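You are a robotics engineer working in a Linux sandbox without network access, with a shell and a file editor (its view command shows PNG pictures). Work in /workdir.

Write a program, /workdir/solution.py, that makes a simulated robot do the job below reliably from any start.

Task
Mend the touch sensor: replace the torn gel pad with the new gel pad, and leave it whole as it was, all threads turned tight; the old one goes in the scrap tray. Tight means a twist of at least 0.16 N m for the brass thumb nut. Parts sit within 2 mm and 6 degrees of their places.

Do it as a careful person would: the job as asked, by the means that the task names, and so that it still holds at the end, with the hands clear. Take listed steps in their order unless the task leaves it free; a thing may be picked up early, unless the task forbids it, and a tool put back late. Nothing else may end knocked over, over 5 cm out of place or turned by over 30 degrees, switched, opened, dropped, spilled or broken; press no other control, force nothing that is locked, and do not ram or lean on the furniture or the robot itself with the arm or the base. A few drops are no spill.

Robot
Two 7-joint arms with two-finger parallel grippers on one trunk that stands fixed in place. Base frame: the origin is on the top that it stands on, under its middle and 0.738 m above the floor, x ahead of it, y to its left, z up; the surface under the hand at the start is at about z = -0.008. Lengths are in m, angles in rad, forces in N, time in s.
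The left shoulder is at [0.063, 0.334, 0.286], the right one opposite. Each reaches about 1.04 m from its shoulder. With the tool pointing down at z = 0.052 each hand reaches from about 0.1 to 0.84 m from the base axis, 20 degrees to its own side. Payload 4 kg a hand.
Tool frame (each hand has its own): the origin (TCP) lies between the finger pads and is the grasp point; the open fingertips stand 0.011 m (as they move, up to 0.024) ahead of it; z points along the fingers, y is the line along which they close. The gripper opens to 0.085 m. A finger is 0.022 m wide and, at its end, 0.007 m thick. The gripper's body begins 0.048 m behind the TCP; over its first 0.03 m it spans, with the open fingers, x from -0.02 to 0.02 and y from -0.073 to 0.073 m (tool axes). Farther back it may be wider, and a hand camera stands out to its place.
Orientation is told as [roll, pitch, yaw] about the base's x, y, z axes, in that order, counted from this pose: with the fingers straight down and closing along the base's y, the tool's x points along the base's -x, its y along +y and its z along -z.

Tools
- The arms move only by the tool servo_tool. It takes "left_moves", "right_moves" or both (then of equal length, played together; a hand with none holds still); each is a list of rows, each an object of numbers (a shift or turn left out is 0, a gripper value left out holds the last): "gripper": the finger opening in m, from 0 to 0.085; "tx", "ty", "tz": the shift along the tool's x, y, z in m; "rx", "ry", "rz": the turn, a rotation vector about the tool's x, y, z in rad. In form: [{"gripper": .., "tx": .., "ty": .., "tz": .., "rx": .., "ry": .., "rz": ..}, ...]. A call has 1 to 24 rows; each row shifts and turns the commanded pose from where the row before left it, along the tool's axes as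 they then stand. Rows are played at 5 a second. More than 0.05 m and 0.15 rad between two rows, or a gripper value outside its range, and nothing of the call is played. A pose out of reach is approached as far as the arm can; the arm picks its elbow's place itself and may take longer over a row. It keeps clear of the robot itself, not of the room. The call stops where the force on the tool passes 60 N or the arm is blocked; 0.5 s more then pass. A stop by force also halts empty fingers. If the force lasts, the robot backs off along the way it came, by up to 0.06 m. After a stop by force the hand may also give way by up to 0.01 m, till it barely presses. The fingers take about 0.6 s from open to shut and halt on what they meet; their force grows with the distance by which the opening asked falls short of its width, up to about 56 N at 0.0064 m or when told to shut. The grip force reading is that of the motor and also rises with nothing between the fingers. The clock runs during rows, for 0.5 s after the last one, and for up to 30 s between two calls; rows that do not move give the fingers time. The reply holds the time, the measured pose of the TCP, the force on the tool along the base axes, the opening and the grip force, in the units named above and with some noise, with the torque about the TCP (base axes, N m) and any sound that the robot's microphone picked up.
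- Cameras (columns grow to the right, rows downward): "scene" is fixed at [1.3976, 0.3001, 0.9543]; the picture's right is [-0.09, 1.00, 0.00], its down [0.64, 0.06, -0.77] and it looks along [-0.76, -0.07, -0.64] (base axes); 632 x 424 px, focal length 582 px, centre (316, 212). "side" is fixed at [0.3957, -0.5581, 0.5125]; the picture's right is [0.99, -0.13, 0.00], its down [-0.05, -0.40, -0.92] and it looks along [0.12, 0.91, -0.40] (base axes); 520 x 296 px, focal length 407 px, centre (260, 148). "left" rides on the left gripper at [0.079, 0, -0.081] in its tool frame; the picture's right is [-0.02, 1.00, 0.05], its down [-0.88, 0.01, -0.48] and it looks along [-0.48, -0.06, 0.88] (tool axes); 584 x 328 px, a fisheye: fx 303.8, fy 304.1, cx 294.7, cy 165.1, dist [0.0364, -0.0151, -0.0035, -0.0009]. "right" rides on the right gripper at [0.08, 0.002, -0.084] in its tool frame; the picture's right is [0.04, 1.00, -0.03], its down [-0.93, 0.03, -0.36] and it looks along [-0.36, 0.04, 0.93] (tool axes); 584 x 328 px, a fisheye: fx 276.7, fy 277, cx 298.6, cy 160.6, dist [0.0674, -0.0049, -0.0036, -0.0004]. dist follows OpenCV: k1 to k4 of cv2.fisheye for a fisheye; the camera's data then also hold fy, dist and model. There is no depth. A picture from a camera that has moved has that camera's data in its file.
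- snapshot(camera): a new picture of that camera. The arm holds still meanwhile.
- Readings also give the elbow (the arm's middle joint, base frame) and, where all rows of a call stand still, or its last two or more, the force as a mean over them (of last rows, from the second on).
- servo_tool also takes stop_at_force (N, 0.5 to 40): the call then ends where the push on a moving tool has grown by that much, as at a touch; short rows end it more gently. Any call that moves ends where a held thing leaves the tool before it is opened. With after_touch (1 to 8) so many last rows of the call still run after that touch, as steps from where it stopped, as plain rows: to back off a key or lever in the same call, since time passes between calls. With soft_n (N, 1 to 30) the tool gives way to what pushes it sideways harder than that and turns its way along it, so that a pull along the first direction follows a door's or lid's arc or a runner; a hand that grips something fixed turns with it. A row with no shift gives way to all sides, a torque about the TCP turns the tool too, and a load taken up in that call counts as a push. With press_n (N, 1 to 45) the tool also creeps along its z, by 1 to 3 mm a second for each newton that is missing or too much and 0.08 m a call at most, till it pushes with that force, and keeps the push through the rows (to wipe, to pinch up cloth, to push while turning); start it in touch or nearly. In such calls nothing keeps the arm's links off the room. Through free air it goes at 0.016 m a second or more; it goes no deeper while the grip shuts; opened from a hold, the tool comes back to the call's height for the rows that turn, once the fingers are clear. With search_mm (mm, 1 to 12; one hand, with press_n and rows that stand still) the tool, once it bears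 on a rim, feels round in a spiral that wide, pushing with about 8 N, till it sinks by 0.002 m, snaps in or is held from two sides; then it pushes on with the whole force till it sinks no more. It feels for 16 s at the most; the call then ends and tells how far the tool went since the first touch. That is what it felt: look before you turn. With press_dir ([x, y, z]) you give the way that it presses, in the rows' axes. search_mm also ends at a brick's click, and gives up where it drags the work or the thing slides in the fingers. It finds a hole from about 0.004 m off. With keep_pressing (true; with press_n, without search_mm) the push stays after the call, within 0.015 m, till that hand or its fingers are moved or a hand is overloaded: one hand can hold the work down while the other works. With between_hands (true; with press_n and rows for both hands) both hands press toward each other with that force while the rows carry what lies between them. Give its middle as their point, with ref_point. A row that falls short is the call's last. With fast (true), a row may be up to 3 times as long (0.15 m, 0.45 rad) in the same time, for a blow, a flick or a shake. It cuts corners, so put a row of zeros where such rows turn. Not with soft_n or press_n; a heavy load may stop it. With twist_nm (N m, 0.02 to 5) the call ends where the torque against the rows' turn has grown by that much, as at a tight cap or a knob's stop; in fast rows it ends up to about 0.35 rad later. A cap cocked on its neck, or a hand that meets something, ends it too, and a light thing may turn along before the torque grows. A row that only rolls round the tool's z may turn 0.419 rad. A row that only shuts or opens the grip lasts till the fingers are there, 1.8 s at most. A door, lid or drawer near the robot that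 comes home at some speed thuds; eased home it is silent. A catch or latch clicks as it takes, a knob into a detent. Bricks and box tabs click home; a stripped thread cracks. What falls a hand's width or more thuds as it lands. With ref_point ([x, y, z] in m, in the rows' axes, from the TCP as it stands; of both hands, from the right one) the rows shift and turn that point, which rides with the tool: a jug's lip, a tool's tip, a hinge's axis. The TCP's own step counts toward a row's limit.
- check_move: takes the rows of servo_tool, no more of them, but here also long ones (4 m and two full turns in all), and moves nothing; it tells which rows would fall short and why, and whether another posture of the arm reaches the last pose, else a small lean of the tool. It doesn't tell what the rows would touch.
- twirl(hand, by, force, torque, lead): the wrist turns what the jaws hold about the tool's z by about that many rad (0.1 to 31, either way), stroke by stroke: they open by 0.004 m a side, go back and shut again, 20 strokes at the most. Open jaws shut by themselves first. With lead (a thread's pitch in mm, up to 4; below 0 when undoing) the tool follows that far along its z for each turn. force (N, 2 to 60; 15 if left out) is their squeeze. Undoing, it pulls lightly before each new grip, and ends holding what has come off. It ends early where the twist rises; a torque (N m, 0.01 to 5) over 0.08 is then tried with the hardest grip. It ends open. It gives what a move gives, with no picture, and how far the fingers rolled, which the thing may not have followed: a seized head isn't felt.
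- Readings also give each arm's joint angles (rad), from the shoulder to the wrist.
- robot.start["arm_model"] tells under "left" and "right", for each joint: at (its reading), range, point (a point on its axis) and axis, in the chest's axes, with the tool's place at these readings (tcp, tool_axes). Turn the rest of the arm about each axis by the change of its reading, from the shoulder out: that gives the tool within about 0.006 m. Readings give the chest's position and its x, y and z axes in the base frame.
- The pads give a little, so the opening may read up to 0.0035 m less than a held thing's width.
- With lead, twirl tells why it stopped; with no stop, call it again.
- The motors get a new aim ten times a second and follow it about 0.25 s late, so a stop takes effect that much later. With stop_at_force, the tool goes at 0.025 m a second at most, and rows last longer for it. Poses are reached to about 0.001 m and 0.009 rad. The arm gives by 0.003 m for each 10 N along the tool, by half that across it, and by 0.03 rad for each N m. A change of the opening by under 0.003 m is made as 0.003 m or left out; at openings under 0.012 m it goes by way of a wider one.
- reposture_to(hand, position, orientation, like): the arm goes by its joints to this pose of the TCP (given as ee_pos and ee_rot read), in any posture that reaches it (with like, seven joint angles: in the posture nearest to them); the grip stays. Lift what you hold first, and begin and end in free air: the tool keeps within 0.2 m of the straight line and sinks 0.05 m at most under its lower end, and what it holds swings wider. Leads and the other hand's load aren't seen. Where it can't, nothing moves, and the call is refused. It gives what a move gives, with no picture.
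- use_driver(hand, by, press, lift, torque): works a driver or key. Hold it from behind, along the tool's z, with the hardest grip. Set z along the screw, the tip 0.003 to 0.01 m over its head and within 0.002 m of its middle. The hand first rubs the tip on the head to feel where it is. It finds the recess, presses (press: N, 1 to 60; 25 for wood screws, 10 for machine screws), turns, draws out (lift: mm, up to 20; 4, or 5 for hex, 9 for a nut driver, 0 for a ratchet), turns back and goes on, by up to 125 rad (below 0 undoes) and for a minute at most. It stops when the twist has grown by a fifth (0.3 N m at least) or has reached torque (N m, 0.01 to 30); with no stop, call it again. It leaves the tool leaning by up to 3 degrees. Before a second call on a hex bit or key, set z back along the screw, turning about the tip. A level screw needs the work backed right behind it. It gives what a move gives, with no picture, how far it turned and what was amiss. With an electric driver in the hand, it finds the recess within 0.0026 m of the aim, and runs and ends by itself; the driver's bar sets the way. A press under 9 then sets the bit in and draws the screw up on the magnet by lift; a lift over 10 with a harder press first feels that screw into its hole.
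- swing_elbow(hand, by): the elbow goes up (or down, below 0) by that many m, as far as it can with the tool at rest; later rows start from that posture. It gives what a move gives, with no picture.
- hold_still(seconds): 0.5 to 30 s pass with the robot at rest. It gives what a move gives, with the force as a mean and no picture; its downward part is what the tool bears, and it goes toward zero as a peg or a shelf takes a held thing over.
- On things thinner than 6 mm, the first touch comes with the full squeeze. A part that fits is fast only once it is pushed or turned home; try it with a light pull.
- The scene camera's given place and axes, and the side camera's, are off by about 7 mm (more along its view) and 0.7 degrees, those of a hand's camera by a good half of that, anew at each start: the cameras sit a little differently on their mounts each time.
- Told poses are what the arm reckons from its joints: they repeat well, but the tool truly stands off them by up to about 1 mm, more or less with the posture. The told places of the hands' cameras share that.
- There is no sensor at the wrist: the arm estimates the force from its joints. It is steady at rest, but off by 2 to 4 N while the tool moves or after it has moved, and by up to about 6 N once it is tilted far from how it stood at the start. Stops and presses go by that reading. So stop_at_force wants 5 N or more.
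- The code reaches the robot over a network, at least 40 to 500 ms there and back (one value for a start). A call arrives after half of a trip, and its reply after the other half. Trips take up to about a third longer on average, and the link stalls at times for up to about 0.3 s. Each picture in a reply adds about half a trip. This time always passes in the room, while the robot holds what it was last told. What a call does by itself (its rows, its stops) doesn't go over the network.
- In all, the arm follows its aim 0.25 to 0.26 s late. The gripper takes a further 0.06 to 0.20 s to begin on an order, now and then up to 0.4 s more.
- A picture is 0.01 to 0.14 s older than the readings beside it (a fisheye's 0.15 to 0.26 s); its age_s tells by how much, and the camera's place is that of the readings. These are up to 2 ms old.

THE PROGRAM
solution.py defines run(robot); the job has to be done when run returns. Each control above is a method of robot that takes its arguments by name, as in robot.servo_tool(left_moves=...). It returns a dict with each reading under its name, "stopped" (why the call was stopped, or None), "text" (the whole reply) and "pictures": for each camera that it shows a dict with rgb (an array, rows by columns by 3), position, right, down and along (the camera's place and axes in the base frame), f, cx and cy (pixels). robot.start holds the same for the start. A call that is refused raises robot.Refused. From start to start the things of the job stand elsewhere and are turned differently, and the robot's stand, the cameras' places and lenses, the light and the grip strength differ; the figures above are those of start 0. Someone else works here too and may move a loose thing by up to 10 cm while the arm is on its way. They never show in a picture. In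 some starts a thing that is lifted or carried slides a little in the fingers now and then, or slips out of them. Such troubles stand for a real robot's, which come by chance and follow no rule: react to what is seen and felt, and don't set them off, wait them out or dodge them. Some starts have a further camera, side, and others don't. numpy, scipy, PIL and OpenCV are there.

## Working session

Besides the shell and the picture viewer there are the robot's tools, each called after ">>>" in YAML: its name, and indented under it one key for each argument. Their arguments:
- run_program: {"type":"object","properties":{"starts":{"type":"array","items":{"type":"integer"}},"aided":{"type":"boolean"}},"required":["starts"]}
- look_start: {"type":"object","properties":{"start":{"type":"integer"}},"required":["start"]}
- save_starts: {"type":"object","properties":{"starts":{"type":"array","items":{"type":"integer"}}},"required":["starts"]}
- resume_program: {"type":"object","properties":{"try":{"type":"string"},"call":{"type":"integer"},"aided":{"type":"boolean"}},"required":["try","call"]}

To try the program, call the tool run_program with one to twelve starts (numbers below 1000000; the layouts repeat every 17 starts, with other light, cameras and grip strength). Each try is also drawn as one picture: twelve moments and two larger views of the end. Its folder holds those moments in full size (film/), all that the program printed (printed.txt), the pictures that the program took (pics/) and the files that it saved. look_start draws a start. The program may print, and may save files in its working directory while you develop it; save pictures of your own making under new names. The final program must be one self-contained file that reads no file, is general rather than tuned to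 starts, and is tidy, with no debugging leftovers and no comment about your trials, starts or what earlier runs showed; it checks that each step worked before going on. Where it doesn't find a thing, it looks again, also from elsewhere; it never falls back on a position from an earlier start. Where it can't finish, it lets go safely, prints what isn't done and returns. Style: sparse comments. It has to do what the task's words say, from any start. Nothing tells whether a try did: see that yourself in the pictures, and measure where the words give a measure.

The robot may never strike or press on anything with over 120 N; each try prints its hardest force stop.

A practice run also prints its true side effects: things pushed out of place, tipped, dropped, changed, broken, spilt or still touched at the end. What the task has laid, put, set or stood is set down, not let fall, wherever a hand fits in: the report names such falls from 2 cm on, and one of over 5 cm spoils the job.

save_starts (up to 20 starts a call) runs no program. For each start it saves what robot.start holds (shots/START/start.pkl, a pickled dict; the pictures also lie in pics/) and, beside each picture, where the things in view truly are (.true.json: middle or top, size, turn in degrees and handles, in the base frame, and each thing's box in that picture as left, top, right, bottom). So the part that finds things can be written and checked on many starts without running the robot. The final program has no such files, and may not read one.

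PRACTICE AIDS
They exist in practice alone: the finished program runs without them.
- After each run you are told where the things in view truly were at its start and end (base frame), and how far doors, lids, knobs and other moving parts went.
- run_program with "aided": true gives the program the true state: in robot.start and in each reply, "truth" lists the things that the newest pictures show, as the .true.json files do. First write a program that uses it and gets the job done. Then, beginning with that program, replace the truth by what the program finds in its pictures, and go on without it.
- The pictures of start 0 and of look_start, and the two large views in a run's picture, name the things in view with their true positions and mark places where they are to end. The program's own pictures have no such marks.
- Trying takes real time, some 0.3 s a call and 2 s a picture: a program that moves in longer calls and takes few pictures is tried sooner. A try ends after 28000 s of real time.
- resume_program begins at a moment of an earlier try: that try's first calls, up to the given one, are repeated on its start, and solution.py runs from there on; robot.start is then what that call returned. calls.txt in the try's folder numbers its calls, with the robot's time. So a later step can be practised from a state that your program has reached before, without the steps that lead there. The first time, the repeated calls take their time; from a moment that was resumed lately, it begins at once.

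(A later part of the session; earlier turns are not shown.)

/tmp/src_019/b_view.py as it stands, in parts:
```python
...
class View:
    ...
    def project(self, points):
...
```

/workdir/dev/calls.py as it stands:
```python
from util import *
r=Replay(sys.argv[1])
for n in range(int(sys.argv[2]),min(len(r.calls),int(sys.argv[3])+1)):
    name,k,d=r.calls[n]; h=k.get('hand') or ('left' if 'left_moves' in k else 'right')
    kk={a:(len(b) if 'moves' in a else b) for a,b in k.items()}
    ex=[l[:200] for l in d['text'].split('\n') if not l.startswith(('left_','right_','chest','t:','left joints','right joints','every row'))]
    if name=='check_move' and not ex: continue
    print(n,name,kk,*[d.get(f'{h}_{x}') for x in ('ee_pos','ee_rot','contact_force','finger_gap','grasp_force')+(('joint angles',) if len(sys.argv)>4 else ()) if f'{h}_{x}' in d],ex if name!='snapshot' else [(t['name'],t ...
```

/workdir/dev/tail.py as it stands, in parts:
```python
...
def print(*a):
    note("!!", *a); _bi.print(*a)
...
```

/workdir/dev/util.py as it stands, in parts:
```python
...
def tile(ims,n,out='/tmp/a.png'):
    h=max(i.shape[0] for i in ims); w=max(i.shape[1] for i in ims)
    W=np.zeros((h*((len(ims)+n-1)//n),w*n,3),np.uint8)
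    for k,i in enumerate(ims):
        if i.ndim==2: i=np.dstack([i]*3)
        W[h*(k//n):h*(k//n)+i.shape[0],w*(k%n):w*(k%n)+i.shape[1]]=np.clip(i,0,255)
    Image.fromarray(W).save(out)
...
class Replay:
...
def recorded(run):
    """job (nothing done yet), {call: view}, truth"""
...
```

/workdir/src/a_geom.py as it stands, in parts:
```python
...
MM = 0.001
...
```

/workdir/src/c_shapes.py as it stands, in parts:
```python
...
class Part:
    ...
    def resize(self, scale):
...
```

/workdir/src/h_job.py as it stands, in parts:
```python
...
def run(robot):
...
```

>>> run_program:
  starts: [107,108,109,110,111,112,113,114,115,116,117,138]
  aided: true

```text
start 107: the program ran to its end; ended at 518 s after 172 calls; force stops 0; side effects: none; picture: runs/020_start107/film.png
truly, at the start (base frame, m): new gel pad middle [0.549, 0.465, 0.006], turned 112.0 degrees; dust hood middle [0.447, 0.285, 0.076], turned 47.0 degrees; scrap tray top [0.368, 0.054, -0.002], turned 71.0 degrees; leaflet middle [0.304, 0.542, 0.135], turned 49.0 degrees; scrap tray middle [0.368, 0.054, 0.008], turned 71.0 degrees
truly, at the end (base frame, m): new gel pad middle [0.549, 0.465, 0.006], turned 112.0 degrees; light ring middle [0.447, 0.285, 0.056], turned 47.0 degrees; clamp plate middle [0.447, 0.285, 0.064], turned 47.0 degrees; brass thumb nut middle [0.552, 0.376, 0.002], turned 46.0 degrees; brass thumb nut middle [0.474, 0.315, 0.077], turned -113.0 degrees; dust hood middle [0.207, 0.045, 0.029], turned -88.0 degrees; torn gel pad middle [0.447, 0.285, 0.06], turned 47.0 degrees; scrap tray top [0.368, 0.054, -0.002], turned 71.0 degrees; leaflet middle [0.304, 0.542, 0.135], turned 49.0 degrees; scrap tray middle [0.368, 0.054,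 0.008], turned 71.0 degrees
the held thing left the tool (test)
LANDED first thumb nut [0.5229 0.4022 0.001 ] 0 [([0.524, 0.403, 0.002], 0), ([0.474, 0.315, 0.077], 0)]
RECOVERED first thumb nut [([0.552, 0.376, 0.002], 0), ([0.474, 0.315, 0.077], 0)]
Traceback (most recent call last):
  File "solution.py", line 1693, in run
    try: _run(r)
         ~~~~^^^
  File "solution.py", line 1745, in _run
    grasp = job.plan(part, job.seats(part)); job.inspect(part, grasp); job.pick(part, grasp); drop(part)
                                             ~~~~~~~~~~~^^^^^^^^^^^^^
  File "solution.py", line 1393, in inspect
    gap, others = min(0.085, grasp.width + 0.03), self.solids(part)
                             ^^^^^^^^^^^
AttributeError: 'NoneType' object has no attribute 'width'

wall 509

start 108: the program ran to its end; ended at 457 s after 182 calls; force stops 0; side effects: none; picture: runs/020_start108/film.png
truly, at the start (base frame, m): new gel pad middle [0.672, 0.23, 0.006], turned -131.0 degrees; dust hood middle [0.541, 0.237, 0.07], turned 41.0 degrees; scrap tray top [0.397, 0.063, -0.001], turned 49.0 degrees; leaflet middle [0.4, 0.517, 0.119], turned 56.0 degrees; scrap tray middle [0.397, 0.063, 0.009], turned 49.0 degrees
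truly, at the end (base frame, m): new gel pad middle [0.672, 0.23, 0.006], turned -131.0 degrees; light ring middle [0.541, 0.237, 0.051], turned 41.0 degrees; clamp plate middle [0.541, 0.237, 0.059], turned 41.0 degrees; brass thumb nut middle [0.618, 0.148, 0.002], turned -122.0 degrees; brass thumb nut middle [0.569, 0.262, 0.07], turned 179.0 degrees; dust hood middle [0.571, 0.402, 0.027], turned -3.0 degrees; torn gel pad middle [0.541, 0.237, 0.055], turned 41.0 degrees; scrap tray top [0.397, 0.063, -0.001], turned 49.0 degrees; scrap tray middle [0.397, 0.063, 0.009], turned 49.0 degrees; leaflet middle [0.4, 0.517, 0.119], turned 56.0 degrees
the held thing left the tool (test)
LANDED first thumb nut [0.7517 0.4758 0.0046] 90 [([0.752, 0.476, 0.005], 90)]
RECOVERED first thumb nut [([0.618, 0.148, 0.002], 0), ([0.569, 0.262, 0.07], 0)]
Traceback (most recent call last):
  File "solution.py", line 1693, in run
    try: _run(r)
         ~~~~^^^
  File "solution.py", line 1745, in _run
    grasp = job.plan(part, job.seats(part)); job.inspect(part, grasp); job.pick(part, grasp); drop(part)
                                             ~~~~~~~~~~~^^^^^^^^^^^^^
  File "solution.py", line 1393, in inspect
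    gap, others = min(0.085, grasp.width + 0.03), self.solids(part)
                             ^^^^^^^^^^^
AttributeError: 'NoneType' object has no attribute 'width'

wall 464

start 109: the program ran to its end; ended at 673 s after 230 calls; force stops 0; side effects: none; picture: runs/020_start109/film.png
truly, at the start (base frame, m): new gel pad middle [0.622, 0.4, 0.01], turned 143.0 degrees; dust hood middle [0.52, 0.268, 0.083], turned 52.0 degrees; scrap tray top [0.458, 0.053, 0.001], turned 71.0 degrees; leaflet middle [0.387, 0.527, 0.137], turned 61.0 degrees; scrap tray middle [0.458, 0.053, 0.011], turned 71.0 degrees
truly, at the end (base frame, m): new gel pad middle [0.622, 0.4, 0.01], turned 143.0 degrees; light ring middle [0.52, 0.268, 0.061], turned 52.0 degrees; clamp plate middle [0.52, 0.268, 0.07], turned 52.0 degrees; brass thumb nut middle [0.243, -0.077, 0.006], turned -35.0 degrees; brass thumb nut middle [0.546, 0.301, 0.084], turned 15.0 degrees; dust hood middle [0.31, 0.133, 0.033], turned -38.0 degrees; torn gel pad middle [0.52, 0.268, 0.066], turned 52.0 degrees; scrap tray top [0.458, 0.051, 0.001], turned 71.0 degrees; scrap tray middle [0.458, 0.051, 0.011], turned 71.0 degrees
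the held thing left the tool (test)
LANDED first thumb nut [0.4215 0.1837 0.0051] 180 [([0.399, 0.194, 0.035], 0), ([0.546, 0.301, 0.084], 0)]
RECOVERED first thumb nut [([0.243, -0.077, 0.006], 0)]
Traceback (most recent call last):
  File "solution.py", line 1693, in run
    try: _run(r)
         ~~~~^^^
  File "solution.py", line 1745, in _run
    grasp = job.plan(part, job.seats(part)); job.inspect(part, grasp); job.pick(part, grasp); drop(part)
                                             ~~~~~~~~~~~^^^^^^^^^^^^^
  File "solution.py", line 1393, in inspect
    gap, others = min(0.085, grasp.width + 0.03), self.solids(part)
                             ^^^^^^^^^^^
AttributeError: 'NoneType' object has no attribute 'width'

wall 626

start 110: the program ran to its end; ended at 650 s after 222 calls; force stops 0; side effects: none; picture: runs/020_start110/film.png
truly, at the start (base frame, m): new gel pad middle [0.727, 0.504, 0.007], turned -15.0 degrees; dust hood middle [0.547, 0.422, 0.074], turned 51.0 degrees; scrap tray top [0.492, 0.221, -0.001], turned 50.0 degrees; leaflet middle [0.264, 0.556, 0.139], turned 44.0 degrees; scrap tray middle [0.492, 0.221, 0.009], turned 50.0 degrees
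truly, at the end (base frame, m): new gel pad middle [0.727, 0.504, 0.007], turned -15.0 degrees; light ring middle [0.547, 0.422, 0.054], turned 51.0 degrees; clamp plate middle [0.547, 0.422, 0.062], turned 51.0 degrees; brass thumb nut middle [0.336, 0.125, 0.003], turned -69.0 degrees; brass thumb nut middle [0.571, 0.452, 0.074], turned 47.0 degrees; dust hood middle [0.397, 0.347, 0.028], turned -39.0 degrees; torn gel pad middle [0.547, 0.422, 0.058], turned 51.0 degrees; scrap tray top [0.492, 0.221, -0.001], turned 50.0 degrees; scrap tray middle [0.492, 0.221, 0.009], turned 50.0 degrees; leaflet middle [0.253, 0.564, 0.139], turned 42.0 degrees
the held thing left the tool (test)
LANDED first thumb nut [0.6031 0.2934 0.0023] 180 [([0.622, 0.345, 0.033], 0), ([0.571, 0.452, 0.074], 0)]
first thumb nut: stopped in row 6 (left hand): the arm was blocked (upper arm on something outside); the commanded pose is now the measured one
RECOVERED first thumb nut [([0.336, 0.125, 0.003], 0)]
Traceback (most recent call last):
  File "solution.py", line 1693, in run
    try: _run(r)
         ~~~~^^^
  File "solution.py", line 1745, in _run
    grasp = job.plan(part, job.seats(part)); job.inspect(part, grasp); job.pick(part, grasp); drop(part)
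                                             ~~~~~~~~~~~^^^^^^^^^^^^^
  File "solution.py", line 1393, in inspect
    gap, others = min(0.085, grasp.width + 0.03), self.solids(part)
                             ^^^^^^^^^^^
AttributeError: 'NoneType' object has no attribute 'width'

wall 653

start 111: the program ran to its end; ended at 619 s after 197 calls; force stops 0; side effects: none; picture: runs/020_start111/film.png
truly, at the start (base frame, m): new gel pad middle [0.776, 0.506, 0.002], turned -173.0 degrees; dust hood middle [0.651, 0.345, 0.067], turned 41.0 degrees; scrap tray top [0.501, 0.148, -0.006], turned 18.0 degrees; leaflet middle [0.432, 0.485, 0.126], turned 30.0 degrees; scrap tray middle [0.501, 0.148, 0.004], turned 18.0 degrees
truly, at the end (base frame, m): new gel pad middle [0.776, 0.506, 0.002], turned -173.0 degrees; light ring middle [0.651, 0.345, 0.048], turned 41.0 degrees; clamp plate middle [0.651, 0.345, 0.056], turned 41.0 degrees; brass thumb nut middle [0.291, 0.06, -0.002], turned -53.0 degrees; brass thumb nut middle [0.679, 0.369, 0.067], turned 41.0 degrees; dust hood middle [0.472, 0.285, 0.023], turned -4.0 degrees; torn gel pad middle [0.651, 0.345, 0.052], turned 41.0 degrees; scrap tray top [0.489, 0.141, -0.006], turned 23.0 degrees; scrap tray middle [0.489, 0.141, 0.004], turned 23.0 degrees; leaflet middle [0.432, 0.485, 0.126], turned 30.0 degrees
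the held thing left the tool (test)
LANDED first thumb nut [0.5849 0.2138 0.0007] 90 [([0.584, 0.214, 0.001], 90), ([0.679, 0.369, 0.067], 0)]
RECOVERED first thumb nut [([0.291, 0.06, -0.002], 0)]
Traceback (most recent call last):
  File "solution.py", line 1693, in run
    try: _run(r)
         ~~~~^^^
  File "solution.py", line 1745, in _run
    grasp = job.plan(part, job.seats(part)); job.inspect(part, grasp); job.pick(part, grasp); drop(part)
                                             ~~~~~~~~~~~^^^^^^^^^^^^^
  File "solution.py", line 1393, in inspect
    gap, others = min(0.085, grasp.width + 0.03), self.solids(part)
                             ^^^^^^^^^^^
AttributeError: 'NoneType' object has no attribute 'width'

wall 641

start 112: the program ran to its end; ended at 636 s after 240 calls; force stops 0; side effects: none; picture: runs/020_start112/film.png
truly, at the start (base frame, m): new gel pad middle [0.527, 0.596, 0.008], turned 78.0 degrees; dust hood middle [0.575, 0.415, 0.083], turned 52.0 degrees; scrap tray top [0.433, 0.23, -0.001], turned 55.0 degrees; leaflet middle [0.344, 0.618, 0.137], turned 61.0 degrees; scrap tray middle [0.433, 0.23, 0.009], turned 55.0 degrees
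truly, at the end (base frame, m): new gel pad middle [0.527, 0.596, 0.008], turned 78.0 degrees; light ring middle [0.575, 0.415, 0.061], turned 52.0 degrees; clamp plate middle [0.575, 0.415, 0.07], turned 52.0 degrees; brass thumb nut middle [0.674, 0.599, 0.004], turned 5.0 degrees; brass thumb nut middle [0.602, 0.449, 0.084], turned 0.0 degrees; dust hood middle [0.665, 0.325, 0.032], turned 52.0 degrees; torn gel pad middle [0.575, 0.415, 0.065], turned 52.0 degrees; scrap tray top [0.433, 0.23, -0.001], turned 55.0 degrees; leaflet middle [0.344, 0.618, 0.137], turned 61.0 degrees; scrap tray middle [0.433, 0.23, 0.009], turned 55.0 degrees
the held thing left the tool (test)
LANDED first thumb nut [0.5413 0.5194 0.0031] 180 [([0.515, 0.521, 0.034], 0), ([0.602, 0.449, 0.084], 0)]
first thumb nut: stopped in row 12 (left hand): the held thing left the tool; the commanded pose is now the measured one
first thumb nut: stopped in row 3 (left hand): the held thing left the tool; the commanded pose is now the measured one
RECOVERED first thumb nut [([0.674, 0.599, 0.004], 0), ([0.602, 0.449, 0.084], 0)]
Traceback (most recent call last):
  File "solution.py", line 1693, in run
    try: _run(r)
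         ~~~~^^^
  File "solution.py", line 1745, in _run
    grasp = job.plan(part, job.seats(part)); job.inspect(part, grasp); job.pick(part, grasp); drop(part)
                                             ~~~~~~~~~~~^^^^^^^^^^^^^
  File "solution.py", line 1393, in inspect
    gap, others = min(0.085, grasp.width + 0.03), self.solids(part)
                             ^^^^^^^^^^^
AttributeError: 'NoneType' object has no attribute 'width'

wall 689

start 113: the program ran to its end; ended at 550 s after 225 calls; force stops 0; side effects: none; picture: runs/020_start113/film.png
truly, at the start (base frame, m): new gel pad middle [0.274, -0.577, 0.01], turned 60.0 degrees; dust hood middle [0.336, -0.449, 0.076], turned -46.0 degrees; scrap tray top [0.196, -0.259, 0.002], turned -70.0 degrees; leaflet middle [0.546, -0.274, 0.124], turned -56.0 degrees
truly, at the end (base frame, m): new gel pad middle [0.274, -0.577, 0.01], turned 60.0 degrees; light ring middle [0.336, -0.449, 0.056], turned -46.0 degrees; clamp plate middle [0.336, -0.449, 0.065], turned -46.0 degrees; brass thumb nut middle [0.31, -0.421, 0.076], turned -46.0 degrees; brass thumb nut middle [0.264, 0.135, 0.006], turned -31.0 degrees; dust hood middle [0.277, -0.089, 0.031], turned 43.0 degrees; torn gel pad middle [0.336, -0.449, 0.061], turned -46.0 degrees; scrap tray top [0.196, -0.259, 0.002], turned -70.0 degrees; scrap tray middle [0.196, -0.259, 0.012], turned -70.0 degrees
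the held thing left the tool (test)
LANDED first thumb nut [ 0.4634 -0.3284  0.0084] 90 [([0.464, -0.329, 0.009], 90)]
first thumb nut: something is in the hand's way
RECOVERED first thumb nut [([0.264, 0.135, 0.006], 0)]
Traceback (most recent call last):
  File "solution.py", line 1693, in run
    try: _run(r)
         ~~~~^^^
  File "solution.py", line 1745, in _run
    grasp = job.plan(part, job.seats(part)); job.inspect(part, grasp); job.pick(part, grasp); drop(part)
                                             ~~~~~~~~~~~^^^^^^^^^^^^^
  File "solution.py", line 1393, in inspect
    gap, others = min(0.085, grasp.width + 0.03), self.solids(part)
                             ^^^^^^^^^^^
AttributeError: 'NoneType' object has no attribute 'width'

wall 573

start 114: the program ran to its end; ended at 651 s after 203 calls; force stops 0; side effects: none; picture: runs/020_start114/film.png
truly, at the start (base frame, m): new gel pad middle [0.594, 0.458, 0.007], turned -108.0 degrees; dust hood middle [0.597, 0.287, 0.081], turned 40.0 degrees; scrap tray top [0.436, 0.18, -0.003], turned 52.0 degrees; scrap tray middle [0.436, 0.18, 0.008], turned 52.0 degrees; leaflet middle [0.373, 0.511, 0.133], turned 31.0 degrees
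truly, at the end (base frame, m): new gel pad middle [0.594, 0.458, 0.007], turned -108.0 degrees; light ring middle [0.597, 0.287, 0.059], turned 40.0 degrees; clamp plate middle [0.597, 0.287, 0.068], turned 40.0 degrees; brass thumb nut middle [0.478, 0.331, 0.002], turned 9.0 degrees; brass thumb nut middle [0.63, 0.315, 0.081], turned 40.0 degrees; dust hood middle [0.538, 0.077, 0.03], turned 40.0 degrees; torn gel pad middle [0.597, 0.287, 0.064], turned 40.0 degrees; scrap tray top [0.436, 0.18, -0.003], turned 52.0 degrees; scrap tray middle [0.436, 0.18, 0.008], turned 52.0 degrees; leaflet middle [0.373, 0.511, 0.133], turned 31.0 degrees
dust hood: stopped in row 5 (left hand): the held thing left the tool; the commanded pose is now the measured one
the held thing left the tool (test)
LANDED first thumb nut [0.5861 0.3847 0.0017] 0 [([0.585, 0.385, 0.002], 0), ([0.63, 0.315, 0.081], 0)]
RECOVERED first thumb nut [([0.478, 0.331, 0.002], 0), ([0.63, 0.315, 0.081], 0)]
Traceback (most recent call last):
  File "solution.py", line 1693, in run
    try: _run(r)
         ~~~~^^^
  File "solution.py", line 1745, in _run
    grasp = job.plan(part, job.seats(part)); job.inspect(part, grasp); job.pick(part, grasp); drop(part)
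                                             ~~~~~~~~~~~^^^^^^^^^^^^^
  File "solution.py", line 1393, in inspect
    gap, others = min(0.085, grasp.width + 0.03), self.solids(part)
                             ^^^^^^^^^^^
AttributeError: 'NoneType' object has no attribute 'width'

wall 651

start 115: the program ran to its end; ended at 458 s after 265 calls; force stops 0; side effects: none; picture: runs/020_start115/film.png
truly, at the start (base frame, m): new gel pad middle [0.71, 0.489, 0.009], turned 81.0 degrees; dust hood middle [0.609, 0.386, 0.083], turned 45.0 degrees; scrap tray top [0.54, 0.197, 0.0], turned 37.0 degrees; leaflet middle [0.328, 0.507, 0.139], turned 30.0 degrees; scrap tray middle [0.54, 0.197, 0.011], turned 37.0 degrees
truly, at the end (base frame, m): new gel pad middle [0.71, 0.489, 0.009], turned 81.0 degrees; light ring middle [0.609, 0.386, 0.061], turned 45.0 degrees; clamp plate middle [0.609, 0.386, 0.07], turned 45.0 degrees; brass thumb nut middle [0.579, 0.355, 0.084], turned -123.0 degrees; brass thumb nut middle [0.639, 0.416, 0.083], turned 45.0 degrees; dust hood middle [0.381, 0.21, 0.031], turned -113.0 degrees; torn gel pad middle [0.609, 0.386, 0.066], turned 45.0 degrees; scrap tray top [0.54, 0.196, 0.0], turned 37.0 degrees; scrap tray middle [0.54, 0.196, 0.011], turned 37.0 degrees; leaflet middle [0.328, 0.507, 0.139], turned 30.0 degrees
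dust hood: stopped in row 6 (left hand): the held thing left the tool; the commanded pose is now the measured one
dust hood: the fingers missed it
dust hood: the fingers missed it
dust hood: the fingers missed it
dust hood: the fingers missed it
dust hood: the fingers missed it
dust hood: the fingers missed it
dust hood: the fingers missed it
dust hood: the fingers missed it
dust hood: the fingers missed it
dust hood: the fingers missed it
dust hood: the fingers missed it
dust hood: the fingers missed it
dust hood: the fingers missed it
Traceback (most recent call last):
  File "solution.py", line 1693, in run
    try: _run(r)
         ~~~~^^^
  File "solution.py", line 1731, in _run
    job.survey(); job.take_off(job.hood); job.measure_studs(); job.take_off(job.nuts[0])
                  ~~~~~~~~~~~~^^^^^^^^^^
  File "solution.py", line 1607, in take_off
    self.bring(part, self.table_spots, self.put_aside, self.set_aside)
    ~~~~~~~~~~^^^^^^^^^^^^^^^^^^^^^^^^^^^^^^^^^^^^^^^^^^^^^^^^^^^^^^^^
  File "solution.py", line 1604, in bring
    raise Lost(f"the {part.name} could not be brought to its place")
<run_path>.Lost: the dust hood could not be brought to its place

wall 428

start 116: the program ran to its end; ended at 709 s after 286 calls; force stops 0; side effects: none; picture: runs/020_start116/film.png
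truly, at the start (base frame, m): new gel pad middle [0.716, 0.314, 0.009], turned -67.0 degrees; dust hood middle [0.514, 0.247, 0.078], turned 45.0 degrees; scrap tray top [0.32, 0.104, 0.0], turned 7.0 degrees; leaflet middle [0.435, 0.506, 0.122], turned 59.0 degrees; scrap tray middle [0.32, 0.104, 0.011], turned 7.0 degrees
truly, at the end (base frame, m): 
the held thing left the tool (test)
LANDED first thumb nut [0.4709 0.1444 0.0036] 180 [([0.47, 0.145, 0.004], 180), ([0.542, 0.275, 0.077], 0)]
first thumb nut: stopped in row 24 (left hand): the held thing left the tool; the commanded pose is now the measured one
first thumb nut: stopped in row 6 (left hand): the held thing left the tool; the commanded pose is now the measured one
RECOVERED first thumb nut [([0.453, 0.128, 0.004], 180)]
Traceback (most recent call last):
  File "solution.py", line 1693, in run
    try: _run(r)
         ~~~~^^^
  File "solution.py", line 1745, in _run
    grasp = job.plan(part, job.seats(part)); job.inspect(part, grasp); job.pick(part, grasp); drop(part)
                                             ~~~~~~~~~~~^^^^^^^^^^^^^
  File "solution.py", line 1393, in inspect
    gap, others = min(0.085, grasp.width + 0.03), self.solids(part)
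                             ^^^^^^^^^^^
AttributeError: 'NoneType' object has no attribute 'width'

wall 699

start 117: the program ran to its end; ended at 600 s after 180 calls; force stops 0; side effects: none; picture: runs/020_start117/film.png
truly, at the start (base frame, m): new gel pad middle [0.107, 0.212, 0.004], turned -75.0 degrees; dust hood middle [0.144, 0.065, 0.077], turned 96.0 degrees; scrap tray top [0.216, -0.158, -0.005], turned 95.0 degrees; scrap tray middle [0.216, -0.158, 0.006], turned 95.0 degrees
truly, at the end (base frame, m): new gel pad middle [0.107, 0.212, 0.004], turned -75.0 degrees; light ring middle [0.144, 0.065, 0.055], turned 96.0 degrees; clamp plate middle [0.144, 0.065, 0.064], turned 96.0 degrees; brass thumb nut middle [0.024, 0.156, -0.001], turned -75.0 degrees; brass thumb nut middle [0.139, 0.107, 0.077], turned -154.0 degrees; dust hood middle [0.264, 0.125, 0.027], turned 97.0 degrees; torn gel pad middle [0.144, 0.065, 0.06], turned 96.0 degrees; scrap tray top [0.216, -0.158, -0.005], turned 95.0 degrees; leaflet middle [-0.188, 0.103, 0.123], turned 100.0 degrees; scrap tray middle [0.216, -0.158, 0.006], turned 95.0 degrees
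the held thing left the tool (test)
LANDED first thumb nut [ 0.0628  0.1157 -0.0017] 0 [([0.063, 0.116, -0.001], 0), ([0.139, 0.107, 0.077], 0)]
RECOVERED first thumb nut [([0.024, 0.156, -0.001], 0)]
Traceback (most recent call last):
  File "solution.py", line 1693, in run
    try: _run(r)
         ~~~~^^^
  File "solution.py", line 1745, in _run
    grasp = job.plan(part, job.seats(part)); job.inspect(part, grasp); job.pick(part, grasp); drop(part)
                                             ~~~~~~~~~~~^^^^^^^^^^^^^
  File "solution.py", line 1393, in inspect
    gap, others = min(0.085, grasp.width + 0.03), self.solids(part)
                             ^^^^^^^^^^^
AttributeError: 'NoneType' object has no attribute 'width'

wall 596

start 138: the program ran to its end; ended at 455 s after 170 calls; force stops 0; side effects: none; picture: runs/020_start138/film.png
truly, at the start (base frame, m): new gel pad middle [0.054, 0.07, 0.01], turned -155.0 degrees; dust hood middle [0.162, -0.005, 0.079], turned 130.0 degrees; scrap tray top [0.271, -0.175, 0.001], turned 157.0 degrees; scrap tray middle [0.271, -0.175, 0.011], turned 157.0 degrees
truly, at the end (base frame, m): new gel pad middle [0.054, 0.07, 0.01], turned -155.0 degrees; light ring middle [0.162, -0.005, 0.059], turned 130.0 degrees; clamp plate middle [0.162, -0.005, 0.067], turned 130.0 degrees; brass thumb nut middle [0.133, -0.14, 0.005], turned 35.0 degrees; brass thumb nut middle [0.137, 0.025, 0.079], turned 130.0 degrees; dust hood middle [0.313, 0.009, 0.032], turned 130.0 degrees; torn gel pad middle [0.162, -0.005, 0.063], turned 130.0 degrees; scrap tray top [0.271, -0.175, 0.001], turned 157.0 degrees; scrap tray middle [0.271, -0.175, 0.011], turned 157.0 degrees; leaflet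 middle [-0.126, -0.12, 0.128], turned 126.0 degrees
the held thing left the tool (test)
LANDED first thumb nut [ 0.158  -0.1247  0.0044] 0 [([0.158, -0.125, 0.005], 0), ([0.137, 0.025, 0.079], 0)]
RECOVERED first thumb nut [([0.133, -0.14, 0.005], 0)]
Traceback (most recent call last):
  File "solution.py", line 1693, in run
    try: _run(r)
         ~~~~^^^
  File "solution.py", line 1745, in _run
    grasp = job.plan(part, job.seats(part)); job.inspect(part, grasp); job.pick(part, grasp); drop(part)
                                             ~~~~~~~~~~~^^^^^^^^^^^^^
  File "solution.py", line 1393, in inspect
    gap, others = min(0.085, grasp.width + 0.03), self.solids(part)
                             ^^^^^^^^^^^
AttributeError: 'NoneType' object has no attribute 'width'

wall 492
```

```bash
cd /workdir/dev && cat > slips.py <<'EOF'
from util import *
for dd in sorted(glob.glob(f'/workdir/runs/{sys.argv[1]}_start*')):
    if not os.path.exists(dd+'/rec.pkl'): continue
    r=Replay(os.path.basename(dd)); last=None
    steps=[(int(l[1:4]),l.split('===')[1].strip()) for l in open(dd+'/log.txt') if '===' in l]
    for n,(name,k,d) in enumerate(r.calls):
        if 'left the tool' in (d.get('stopped') or ''):
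            key=[a for a in k if 'moves' in a]
            if not key: print(dd,name); continue
            key=key[0]; h=key[:-6]
            print(os.path.basename(dd),n,[s for m,s in steps if m<n][-1:],d['stopped'][:18],last[h+'_ee_pos'],'->',d[h+'_ee_pos'],'t',d['t'],'dt',round(d['t']-last['t'],1),[l for l in d['text'].split('\n') if 'heard' in l],{a:b for a,b in k.items() if a!=key},last[h+'_grasp_force'])
            if len(sys.argv)>2: print('    ',[(round(np.hypot(x.get('tx',0),x.get('ty',0))/MM),round(-x.get('tz',0)/MM),round(x.get('rz',0),2)) for x in k[key]][:10])
        if 'left_ee_pos' in d: last=d
EOF
python3 slips.py '020' r; python3 slips.py '0[01]?' | cut -c1-230; grep -l "left the tool" ../runs/*/printed.txt | wc -l; ls ../runs | cut -c1-3 | uniq -c | tr '\n' ' '
```

```text
020_start112 162 ['bring first thumb nut put_aside'] stopped in row 12  [0.4152, 0.3099, 0.1167] -> [0.322, 0.0335, 0.1594] t 494.8 dt 2.8 ['heard: thud'] {} 41.0
     [(36, 1, 0.06), (35, 6, 0.08), (36, 10, 0.08), (36, 15, 0.07), (18, 10, 0.02), (17, 10, 0.02), (17, 12, 0.01), (17, 13, 0.01), (16, 14, 0.0), (15, 15, 0.0)]
020_start112 187 ['bring first thumb nut put_aside'] stopped in row 3 ( [0.4117, 0.062, 0.0261] -> [0.412, 0.0624, 0.0561] t 536.6 dt 1.4 [] {} 41.1
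     [(0, 10, -0.0), (0, 10, -0.0), (0, 10, -0.0)]
020_start114 73 ['bring dust hood put_aside'] stopped in row 5 ( [0.5372, 0.0765, 0.1534] -> [0.5366, 0.0761, 0.1317] t 151.6 dt 1.7 [] {'stop_at_force': 10} 77.9
     [(0, -5, 0.0), (0, -5, 0.0), (0, -5, 0.0), (0, -5, 0.0), (0, -5, 0.0), (0, -5, 0.0), (0, -5, 0.0), (0, -5, 0.0), (0, -5, 0.0), (0, -5, 0.0)]
020_start115 69 ['bring dust hood put_aside'] stopped in row 6 ( [0.6096, 0.3848, 0.1559] -> [0.4803, 0.3356, 0.1902] t 134.9 dt 2.6 [] {} 57.5
     [(0, 35, 0.0), (35, 0, 0.12), (35, 0, 0.12), (35, 0, 0.13), (35, 0, 0.13), (17, 0, 0.07), (17, 0, 0.07), (17, 0, 0.07), (17, 0, 0.07)]
020_start116 192 ['bring first thumb nut put_aside'] stopped in row 24  [0.6681, 0.0532, 0.1374] -> [0.2459, -0.1116, 0.2181] t 553.4 dt 5.2 ['heard: thud'] {} 47.3
     [(22, -3, 0.09), (22, -4, 0.09), (22, -4, 0.09), (24, -3, 0.08), (24, -5, 0.08), (24, -6, 0.08), (25, -4, 0.08), (25, -6, 0.08), (25, -7, 0.08), (25, -5, 0.07)]
020_start116 248 ['bring first thumb nut put_aside'] stopped in row 6 ( [0.649, 0.1764, 0.052] -> [0.6509, 0.173, 0.108] t 650.8 dt 3.0 ['heard: thud'] {} 47.4
     [(17, 29, -0.0), (17, 29, -0.0), (17, 29, -0.0), (11, -19, -0.02), (8, -20, -0.02), (6, -13, -0.01), (4, -14, -0.01), (3, -7, -0.01), (3, -7, -0.01), (3, 1, -0.0)]
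010_start15 153 ['bring clamp plate put_aside'] stopped in row 7 ( [0.1443, 0.0659, 0.0811] -> [0.1443, 0.0652, 0.098] t 680.6 dt 1.9 [] {} 39.2
010_start15 172 ['bring clamp plate put_aside'] stopped in row 9 ( [0.1445, 0.0651, 0.0827] -> [0.1444, 0.0648, 0.1029] t 709.7 dt 2.3 [] {} 39.2
010_start15 193 ['bring clamp plate put_aside'] stopped in row 5 ( [0.1434, 0.0654, 0.1115] -> [0.1891, 0.1773, 0.1223] t 741.2 dt 2.3 [] {} 39.3
010_start9 170 ['bring clamp plate put_aside'] stopped in row 10  [0.4672, 0.1587, 0.115] -> [0.3482, 0.0427, 0.1143] t 715.3 dt 2.2 [] {} 59.6
012_start1 185 ['bring torn gel pad put_in_tray'] stopped in row 5 ( [0.5536, 0.3, 0.1066] -> [0.513, 0.287, 0.1564] t 580.9 dt 1.9 [] {} 44.3
012_start5 331 ['bring dust hood put_on_seat'] stopped in row 5 ( [0.2072, 0.0452, 0.099] -> [0.2389, 0.0761, 0.1781] t 1374.1 dt 1.8 ['heard: thud'] {} 55.9
012_start9 167 ['bring clamp plate put_aside'] stopped in row 8 ( [0.651, 0.3443, 0.105] -> [0.5073, 0.2158, 0.1096] t 692.0 dt 2.6 [] {} 58.8
015_start114 69 ['bring dust hood put_aside'] stopped in row 12  [0.5973, 0.2868, 0.1242] -> [0.5973, 0.2867, 0.1529] t 132.4 dt 2.9 ['heard: pop'] {} 77.5
015_start116 178 ['drop clamp plate'] stopped in row 10  [0.5141, 0.2469, 0.0839] -> [0.5141, 0.2473, 0.107] t 484.1 dt 2.4 [] {} 49.7
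018_start136 166 ['bring clamp plate put_aside'] stopped in row 15  [0.4974, 0.2076, 0.1093] -> [0.3263, 0.0233, 0.1166] t 713.0 dt 4.3 [] {} 38.9
018_start138 154 ['bring clamp plate put_aside'] stopped in row 8 ( [0.1623, -0.0053, 0.1148] -> [0.3851, -0.1222, 0.1211] t 622.6 dt 3.0 [] {} 73.0
019_start130 106 ['bring first thumb nut put_aside'] stopped in row 14  [0.3703, -0.5219, 0.1298] -> [0.3782, -0.5643, 0.1245] t 317.4 dt 3.1 ['heard: thud'] {} 95.6
019_start130 231 ['bring first thumb nut put_aside'] stopped in row 8 ( [0.4006, -0.3625, 0.0499] -> [0.4006, -0.3629, 0.0372] t 524.3 dt 1.8 [] {'stop_at_force': 7} 89.0
019_start139 176 ['bring light ring put_aside'] stopped in row 8 ( [0.3197, 0.0149, 0.0394] -> [0.3188, 0.0146, 0.025] t 653.5 dt 2.1 [] {'stop_at_force': 7} 33.3
019_start146 70 ['bring dust hood put_aside'] stopped in row 6 ( [0.5748, 0.4152, 0.1548] -> [0.6654, 0.3229, 0.1638] t 139.4 dt 2.8 ['heard: thud, thud'] {} 40.7
37
      1 002       1 003       1 004       2 005       1 007       3 008      12 009       6 010       1 011      12 012       1 013       1 014      12 015      12 016       1 017      12 018      12 019      12 020 
```

```bash
cd /workdir && for s in 116 110 111 113; do echo "#### $s"; grep -A100 "LANDED" runs/020_start$s/log.txt | grep -v "likeliest 1" | grep -v Traceback | cut -c1-200 | head -42; done
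```

```text
#### 116
[152  466.7] !! LANDED first thumb nut [0.4709 0.1444 0.0036] 180 [([0.47, 0.145, 0.004], 180), ([0.542, 0.275, 0.077], 0)]
[152  466.7] === bring first thumb nut put_aside
[159  481.2]    grip 0.0218 50.0000 0.0219 [ 0.3  0.  -0.7] twist -1.0500 -0.2600 0.0000 [ -6.   0. -12.]
[167  502.6]    touch at 1.0000 [-0.  -1.1]
[168  504.1]    touch at 0.8000 [ 0.1 -1. ]
[181  525.2]    likeliest 2 first thumb nut [((0.78), ([0.6332, 0.1684, 0.0087]), 90), ((0.76), ([0.6332, 0.1684, 0.0087]), 90), ((0.76), ([0.6331, 0.1682, 0.0089]), 91)]
[181  525.2]    confirm first thumb nut [0.6278 0.1629 0.0069] [45.6454 90.    ]
[187  539.6]    grip 0.0211 47.3000 0.0219 [-0.3 -0.  -1.5] twist 0.8500 -0.5200 0.0000 [-15.   0.  24.]
[192  553.4]    HEARD : thud | stopped in row 24 (left hand): th
[192  553.4] !! first thumb nut: stopped in row 24 (left hand): the held thing left the tool; the commanded pose is now the measured one
[210  579.1]    likeliest 2 first thumb nut [((0.83), ([ 0.3464, -0.0729,  0.0032]), 174), ((0.83), ([ 0.3462, -0.0721,  0.0018]), 9), ((0.82), ([ 0.3468, -0.0725,  0.0035]), 174)]
[210  579.1]    confirm first thumb nut [ 0.347  -0.0731  0.011 ] [162.4864 180.    ]
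[215  589.3]    grip 0.0215 47.4000 0.0219 [ 0.2  0.7 -1.9] twist 0.1000 -0.2600 -0.0000 [  5.   0. -10.]
[224  610.3]    touch at 0.5000 [0.1 0.1]
[237  631.7]    likeliest 2 first thumb nut [((0.85), ([0.6366, 0.1649, 0.0082]), 92), ((0.85), ([0.637 , 0.1653, 0.0089]), 89), ((0.84), ([0.637 , 0.1653, 0.009 ]), 89)]
[237  631.7]    confirm first thumb nut [0.6312 0.1601 0.0069] [-137.4612   90.    ]
[243  646.1]    grip 0.0215 47.6000 0.0219 [ 0.1  0.3 -1.7] twist 0.8100 -0.5200 -0.0000 [15.  0. 24.]
[245  647.8]    check left hand would fall short: row 1 (row 1: joint 6 at its end (1 is at the shoulder); short by 0.017 m and 0.0 rad; another posture of the arm reaches  [ 0.2307 -0.0985  0.0209]
[246  647.8]    check left hand would fall short: row 1 (row 1: joint 6 at its end (1 is at the shoulder); short by 0.017 m and 0.0 rad; another posture of the arm reaches  [ 0.2307 -0.0985  0.0209]
[248  650.8]    HEARD : thud | stopped in row 6 (left hand): the
[248  650.8] !! first thumb nut: stopped in row 6 (left hand): the held thing left the tool; the commanded pose is now the measured one
[266  676.6]    likeliest 2 first thumb nut [((0.9), ([0.6885, 0.2542, 0.0021]), 1), ((0.9), ([0.6882, 0.2543, 0.004 ]), 178), ((0.89), ([0.6879, 0.2546, 0.0043]), 174)]
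[266  676.6]    confirm first thumb nut [ 0.6886  0.2542 -0.0039] [168.7722   0.    ]
[271  682.8] inspect first thumb nut [0.76 0.73 0.7 ] [ 0.6891  0.2542 -0.0039] [-0.5 -0.1  0. ] -0.0000
[275  690.9]    grip 0.0218 46.0000 0.0219 [ 0.4 -0.4  0.6] twist -0.0800 -0.0000 0.0000 [ 0.  0. 26.]
[281  704.3]    touch at -0.2000 [-0.1  0.4]
[286  708.7] inspect first thumb nut [0.71 0.69 0.66] [ 0.4549  0.1268 -0.0039] [-0.6 -0.2  0. ] -0.0000
[286  708.7] !! RECOVERED first thumb nut [([0.453, 0.128, 0.004], 180)]
[286  708.7] === drop new gel pad
#### 110
[155  498.6] !! LANDED first thumb nut [0.6031 0.2934 0.0023] 180 [([0.622, 0.345, 0.033], 0), ([0.571, 0.452, 0.074], 0)]
[155  498.6] === bring first thumb nut put_aside
[160  508.4]    grip 0.0208 60.6000 0.0212 [ 0.3 -0.3 -0.8] twist 0.3300 -0.2600 0.0000 [ -6.   0. -12.]
[162  509.8]    check left hand would fall short: row 11 (row 11: joint 4, 7 at its end (1 is at the shoulder); short by 0.149 m and 0.0 rad; another posture of the arm rea [0.3192 0.1191 0.0185]
[169  527.4] !! first thumb nut: stopped in row 6 (left hand): the arm was blocked (upper arm on something outside); the commanded pose is now the measured one
[184  555.3]    touch at 0.1000 [0.3 0.1]
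[188  571.0]    reposture left [1.58, 0.161, -0.009, 1.318, -0.003, 1.464, 0.007] 
[197  586.1]    likeliest 2 first thumb nut [((0.76), ([0.3325, 0.1272, 0.007 ]), 92), ((0.75), ([0.3325, 0.1272, 0.007 ]), 92), ((0.75), ([0.3325, 0.1272, 0.007 ]), 92)]
[197  586.1]    confirm first thumb nut [0.3251 0.1263 0.0056] [ 7.4093 90.    ]
[202  598.6]    grip 0.0205 58.9000 0.0212 [0.3 0.1 0.2] twist 0.6200 -0.2600 0.0000 [-21.   0.  15.]
[210  620.2]    touch at 0.2000 [-0.  -0.1]
[214  636.5]    reposture left [-0.288, 0.162, -0.056, 1.319, 0.01, 1.461, -0.01] 
[222  649.5]    likeliest 2 first thumb nut [((0.88), ([0.3344, 0.1257, 0.003 ]), 11), ((0.87), ([0.3351, 0.1265, 0.003 ]), 11), ((0.86), ([0.3343, 0.1254, 0.0029]), 11)]
[222  649.5]    confirm first thumb nut [ 0.3355  0.1252 -0.0049] [-22.1343   0.    ]
[222  649.5] !! RECOVERED first thumb nut [([0.336, 0.125, 0.003], 0)]
[222  649.5] === drop new gel pad
#### 111
[149  496.1] !! LANDED first thumb nut [0.5849 0.2138 0.0007] 90 [([0.584, 0.214, 0.001], 90), ([0.679, 0.369, 0.067], 0)]
[149  496.1] === bring first thumb nut put_aside
[155  514.1]    grip 0.0140 68.0000 0.0141 [0.2 0.2 0.2] twist 1.1000 -0.0000 -0.0000 [19.  5.  9.]
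[163  536.8]    touch at 0.1000 [-0.5 -0.4]
[172  551.4]    likeliest 2 first thumb nut [((0.64), ([0.3023, 0.0548, 0.0011]), 103), ((0.59), ([0.3022, 0.0548, 0.001 ]), 103), ((0.58), ([0.3023, 0.0548, 0.001 ]), 103)]
[172  551.4]    confirm first thumb nut [0.2979 0.0601 0.0027] [130.0485 102.8428]
[178  567.0]    grip 0.0207 69.6000 0.0207 [ 0.6 -0.1 -0.1] twist -0.0200 -0.4900 0.0000 [21.  0. 15.]
[185  589.6]    touch at 0.0000 [0.4 0.6]
[189  603.5]    reposture left [1.681, 0.162, -0.049, 1.318, 0.012, 1.464, -0.007] 
[197  618.0]    likeliest 2 first thumb nut [((0.88), ([ 0.2907,  0.0603, -0.0022]), 2), ((0.88), ([ 0.2907,  0.0603, -0.0022]), 2), ((0.88), ([ 0.2903,  0.0604, -0.0022]), 5)]
[197  618.0]    confirm first thumb nut [ 0.2907  0.0601 -0.0096] [100.2054   0.    ]
[197  618.0] !! RECOVERED first thumb nut [([0.291, 0.06, -0.002], 0)]
[197  618.0] === drop new gel pad
#### 113
[144  378.2] !! LANDED first thumb nut [ 0.4634 -0.3284  0.0084] 90 [([0.464, -0.329, 0.009], 90)]
[144  378.2] === bring first thumb nut put_aside
[145  378.2]    risk 0.0260
[149  400.0]    touch at 9.8000 [-0.4 -0.6]
[150  401.1]    touch at 8.2000 [-0.1 -0.5]
[151  402.4]    touch at 5.1000 [-0.8  0.1]
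[152  403.6]    touch at 3.8000 [-0.1  0.2]
[152  403.6] !! first thumb nut: something is in the hand's way
[162  417.7]    likeliest 2 dust hood [((0.86), ([ 0.2769, -0.0884,  0.0309]), 1), ((0.86), ([ 0.2768, -0.0884,  0.0309]), 1), ((0.85), ([ 0.2768, -0.0884,  0.0309]), 1)]
[162  417.7]    confirm dust hood [ 0.2768 -0.0884 -0.002 ] [-136.7661    0.    ]
[170  430.6]    likeliest 2 first thumb nut [((0.74), ([ 0.4635, -0.3283,  0.009 ]), 91), ((0.73), ([ 0.4634, -0.3283,  0.0089]), 91), ((0.73), ([ 0.4635, -0.3283,  0.0091]), 91)]
[170  430.6]    confirm first thumb nut [ 0.4569 -0.3314  0.0084] [-155.0959   90.    ]
[178  445.4]    likeliest 2 new gel pad [((0.92), ([ 0.2744, -0.5764,  0.0085]), 1), ((0.92), ([ 0.2744, -0.5764,  0.0085]), 1), ((0.91), ([ 0.2744, -0.5764,  0.0085]), 1)]
[178  445.4]    confirm new gel pad [ 0.2745 -0.5765 -0.002 ] [60.2055  0.    ]
[179  445.4]    risk 0.0259
[185  473.1]    grip 0.0203 53.1000 0.0210 [-0.9  0.3 -0.4] twist 0.5400 0.2600 0.0000 [18.  0.  4.]
[192  489.1]    touch at 0.0000 [-0.7  0. ]
[202  503.0]    likeliest 2 first thumb nut [((0.77), ([0.2604, 0.1515, 0.008 ]), 91), ((0.77), ([0.2604, 0.1515, 0.008 ]), 91), ((0.76), ([0.2604, 0.1515, 0.0079]), 91)]
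[202  503.0]    confirm first thumb nut [0.2603 0.1445 0.0084] [-91.229  90.   ]
[207  516.2]    grip 0.0203 53.8000 0.0210 [-0.4  0.1 -0.2] twist 0.2800 -0.5200 0.0000 [17.  0. 19.]
[214  532.3]    touch at 1.2000 [0.2 0.6]
[215  533.7]    touch at 1.2000 [0.  0.7]
[225  550.1]    likeliest 2 first thumb nut [((0.97), ([0.2633, 0.1354, 0.0049]), 2), ((0.97), ([0.2633, 0.1354, 0.0049]), 2), ((0.97), ([0.2633, 0.1353, 0.0049]), 2)]
[225  550.1]    confirm first thumb nut [ 0.2633  0.1356 -0.002 ] [-110.295    0.   ]
[225  550.1] !! RECOVERED first thumb nut [([0.264, 0.135, 0.006], 0)]
[225  550.1] === drop new gel pad
```

```bash
cd /workdir/dev && cat > /tmp/j.py <<'EOF'
import sys; sys.path.insert(0,'/workdir/dev')
from util import *
ims=[]
def add(run,ns,c):
    job,views,T=recorded(run); K=sorted(views)
    for n in ns:
        if n<0: n=K[K.index(-n)-1]
        v=views[n]; p=v.project(np.array(c))
        im=cv2.getRectSubPix(v.rgb.astype(np.uint8),(80,80),tuple(map(float,p)))
        im=cv2.resize(im,(240,240),interpolation=cv2.INTER_CUBIC); cv2.putText(im,f"{run[-3:]} {n}",(4,18),0,0.6,(0,255,255),2); ims.append(im)
add('020_start116',[-266,266,271],(0.6885,0.2542,0.004))
add('020_start116',[-210,210],(0.3464,-0.0729,0.004))
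add('020_start116',[286],(0.453,0.128,0.004))
add('019_start130',[-137,137],(0.396,-0.36,0.006))
add('020_start113',[-225,225],(0.2633,0.1354,0.005))
add('020_start110',[-222,222],(0.3344,0.1257,0.003))
tile(ims,6)
EOF
python3 /tmp/j.py; python3 calls.py 020_start110 160 186 j | cut -c1-220
```

```text
160 servo_tool {'left_moves': 3} [0.6088, 0.2956, 0.022] [0.0, -0.262, -2.824] [-0.3, 0.9, 1.5] 0.0208 60.6 [-0.005, 1.047, -0.04, 1.117, -0.054, 1.223, -0.312] []
161 servo_tool {'left_moves': 4} [0.6086, 0.2957, 0.0509] [0.0, -0.262, -2.824] [-0.3, 0.1, 0.2] 0.0208 60.7 [-0.005, 1.005, -0.04, 1.107, -0.054, 1.278, -0.316] []
162 check_move {'left_moves': 11} ['left hand would fall short: row 11 (row 11: joint 4, 7 at its end (1 is at the shoulder); short by 0.149 m and 0.0 rad; another posture of the arm reaches the last pose)']
164 servo_tool {'left_moves': 17} [0.5223, 0.2215, 0.1232] [-0.002, 0.646, 2.15] [0.8, 0.8, -0.6] 0.0208 60.6 [-0.759, 0.763, -0.925, 2.094, 0.124, 0.187, 0.97] []
165 swing_elbow {'hand': 'left', 'by': 0.3} [0.5215, 0.2215, 0.1219] [-0.003, 0.637, 2.14] [1.2, 0.7, -1.9] 0.0208 61.0 [-0.421, 0.579, -0.398, 2.101, -1.089, 0.396, 2.115] ['left hand out of reach, approached as far as 
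166 servo_tool {'left_moves': 6} [0.3349, 0.1376, 0.1702] [-0.004, 1.033, 1.677] [-0.1, 2.7, -0.9] 0.0208 60.9 [-0.806, 0.705, -0.714, 2.461, -1.248, 0.627, 2.875] []
167 swing_elbow {'hand': 'left', 'by': 0.3} [0.3353, 0.1376, 0.1698] [-0.004, 1.033, 1.679] [0.1, 1.0, -2.2] 0.0208 60.5 [-0.552, 0.602, -0.353, 2.47, -1.316, 0.86, 2.976] ['left hand out of reach, approached as far as t
168 servo_tool {'left_moves': 5} [0.3347, 0.1382, 0.098] [0.011, 1.03, 1.679] [1.3, 0.5, -1.1] 0.0208 60.9 [-0.951, 1.19, -0.976, 2.452, -1.229, 0.126, 3.016] []
169 servo_tool {'left_moves': 13, 'stop_at_force': 10} [0.3378, 0.1376, 0.089] [-0.035, 1.002, 1.63] [0.9, 1.4, -0.1] 0.0208 60.8 [-0.956, 1.241, -1.026, 2.449, -1.229, 0.03, 3.032] ['the left upper arm leant on somethin
170 servo_tool {'left_moves': 4} [0.3377, 0.1369, 0.1189] [-0.036, 1.0, 1.63] [0.3, 0.7, -0.3] 0.0208 60.9 [-0.948, 1.089, -1.023, 2.456, -1.103, 0.148, 2.82] ['the left upper arm leant on something, up to 18 N', 'hardes
172 servo_tool {'left_moves': 11} [0.3538, 0.1293, 0.1279] [-0.052, 0.981, 1.7] [0.5, 1.3, -1.5] 0.0208 61.0 [-0.986, 1.223, -1.257, 2.482, -1.134, -0.138, 2.731] ['the left upper arm leant on something, up to 64 N', 'ha
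173 servo_tool {'left_moves': 4} [0.3534, 0.1295, 0.1576] [-0.054, 0.983, 1.698] [0.8, 2.2, -1.0] 0.0208 60.4 [-0.991, 1.023, -1.216, 2.473, -1.143, 0.054, 2.656] ['the left upper arm leant on something, up to 13 N', 'ha
175 servo_tool {'left_moves': 10} [0.4, 0.121, 0.1513] [-0.054, 0.979, 1.913] [-0.1, -0.7, -1.2] 0.0208 60.5 [-0.932, 1.293, -1.457, 2.506, -0.873, -0.457, 2.234] ['the left upper arm leant on something, up to 66 N', 'ha
176 servo_tool {'left_moves': 4} [0.3999, 0.121, 0.181] [-0.054, 0.978, 1.913] [0.0, 0.2, -1.9] 0.0208 60.7 [-0.965, 1.164, -1.503, 2.485, -0.983, -0.358, 2.241] ['hardest press of base, trunk or arm so far: 67 N', 'stop
178 servo_tool {'left_moves': 10} [0.4377, 0.0212, 0.1363] [-0.017, 1.014, 2.648] [0.3, -0.4, -0.2] 0.0208 60.6 [0.129, 1.314, -1.342, 2.522, -0.712, -1.838, 0.965] ['hardest press of base, trunk or arm so far: 67 N', 's
179 swing_elbow {'hand': 'left', 'by': 0.3} [0.4376, 0.0215, 0.1362] [-0.021, 1.01, 2.645] [0.5, -0.4, -2.5] 0.0208 60.7 [0.45, 0.806, -0.646, 2.531, -0.627, -1.318, 0.384] ['left hand out of reach, approached as far as 
180 servo_tool {'left_moves': 7} [0.3185, 0.1186, 0.1054] [0.003, 1.03, -3.035] [-0.1, -3.1, -2.1] 0.0208 60.7 [1.026, 1.054, -0.801, 2.524, -1.632, -1.693, -0.291] ['hardest press of base, trunk or arm so far: 67 N', 's
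181 swing_elbow {'hand': 'left', 'by': 0.3} [0.3186, 0.1189, 0.1046] [0.003, 1.028, -3.035] [-0.7, -3.4, -2.1] 0.0208 59.8 [1.232, 0.911, -0.487, 2.532, -1.597, -1.395, -0.274] ['left hand out of reach, approached as far
182 servo_tool {'left_moves': 4} [0.3193, 0.1189, 0.0983] [0.003, 1.028, -3.035] [-0.8, -3.6, -2.5] 0.0208 60.7 [1.211, 0.948, -0.511, 2.529, -1.585, -1.428, -0.298] ['hardest press of base, trunk or arm so far: 67 N', '
183 servo_tool {'left_moves': 13, 'stop_at_force': 10} [0.3198, 0.1195, 0.0435] [0.005, 1.03, -3.035] [-0.2, -2.5, -1.5] 0.0208 60.5 [1.239, 1.152, -0.442, 2.494, -1.477, -1.461, -0.456] ['hardest press of base, trunk or
184 servo_tool {'left_moves': 19, 'stop_at_force': 7} [0.3195, 0.1192, 0.0186] [0.007, 1.035, -3.032] [-1.0, -1.9, -1.6] 0.0208 61.0 [1.26, 1.237, -0.403, 2.461, -1.438, -1.468, -0.51] ['hardest press of base, trunk or a
185 servo_tool {'left_moves': 3} [0.3195, 0.1192, 0.0186] [-0.009, 1.033, -3.046] [-0.3, -2.2, -1.7] 0.0355 0.0 [1.258, 1.234, -0.405, 2.457, -1.443, -1.464, -0.496] ['hardest press of base, trunk or arm so far: 67 N', '
186 servo_tool {'left_moves': 3} [0.3194, 0.1191, 0.0481] [-0.009, 1.033, -3.046] [0.5, -3.0, -2.6] 0.0355 0.0 [1.253, 1.133, -0.431, 2.492, -1.491, -1.442, -0.436] ['hardest press of base, trunk or arm so far: 67 N', 's
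```

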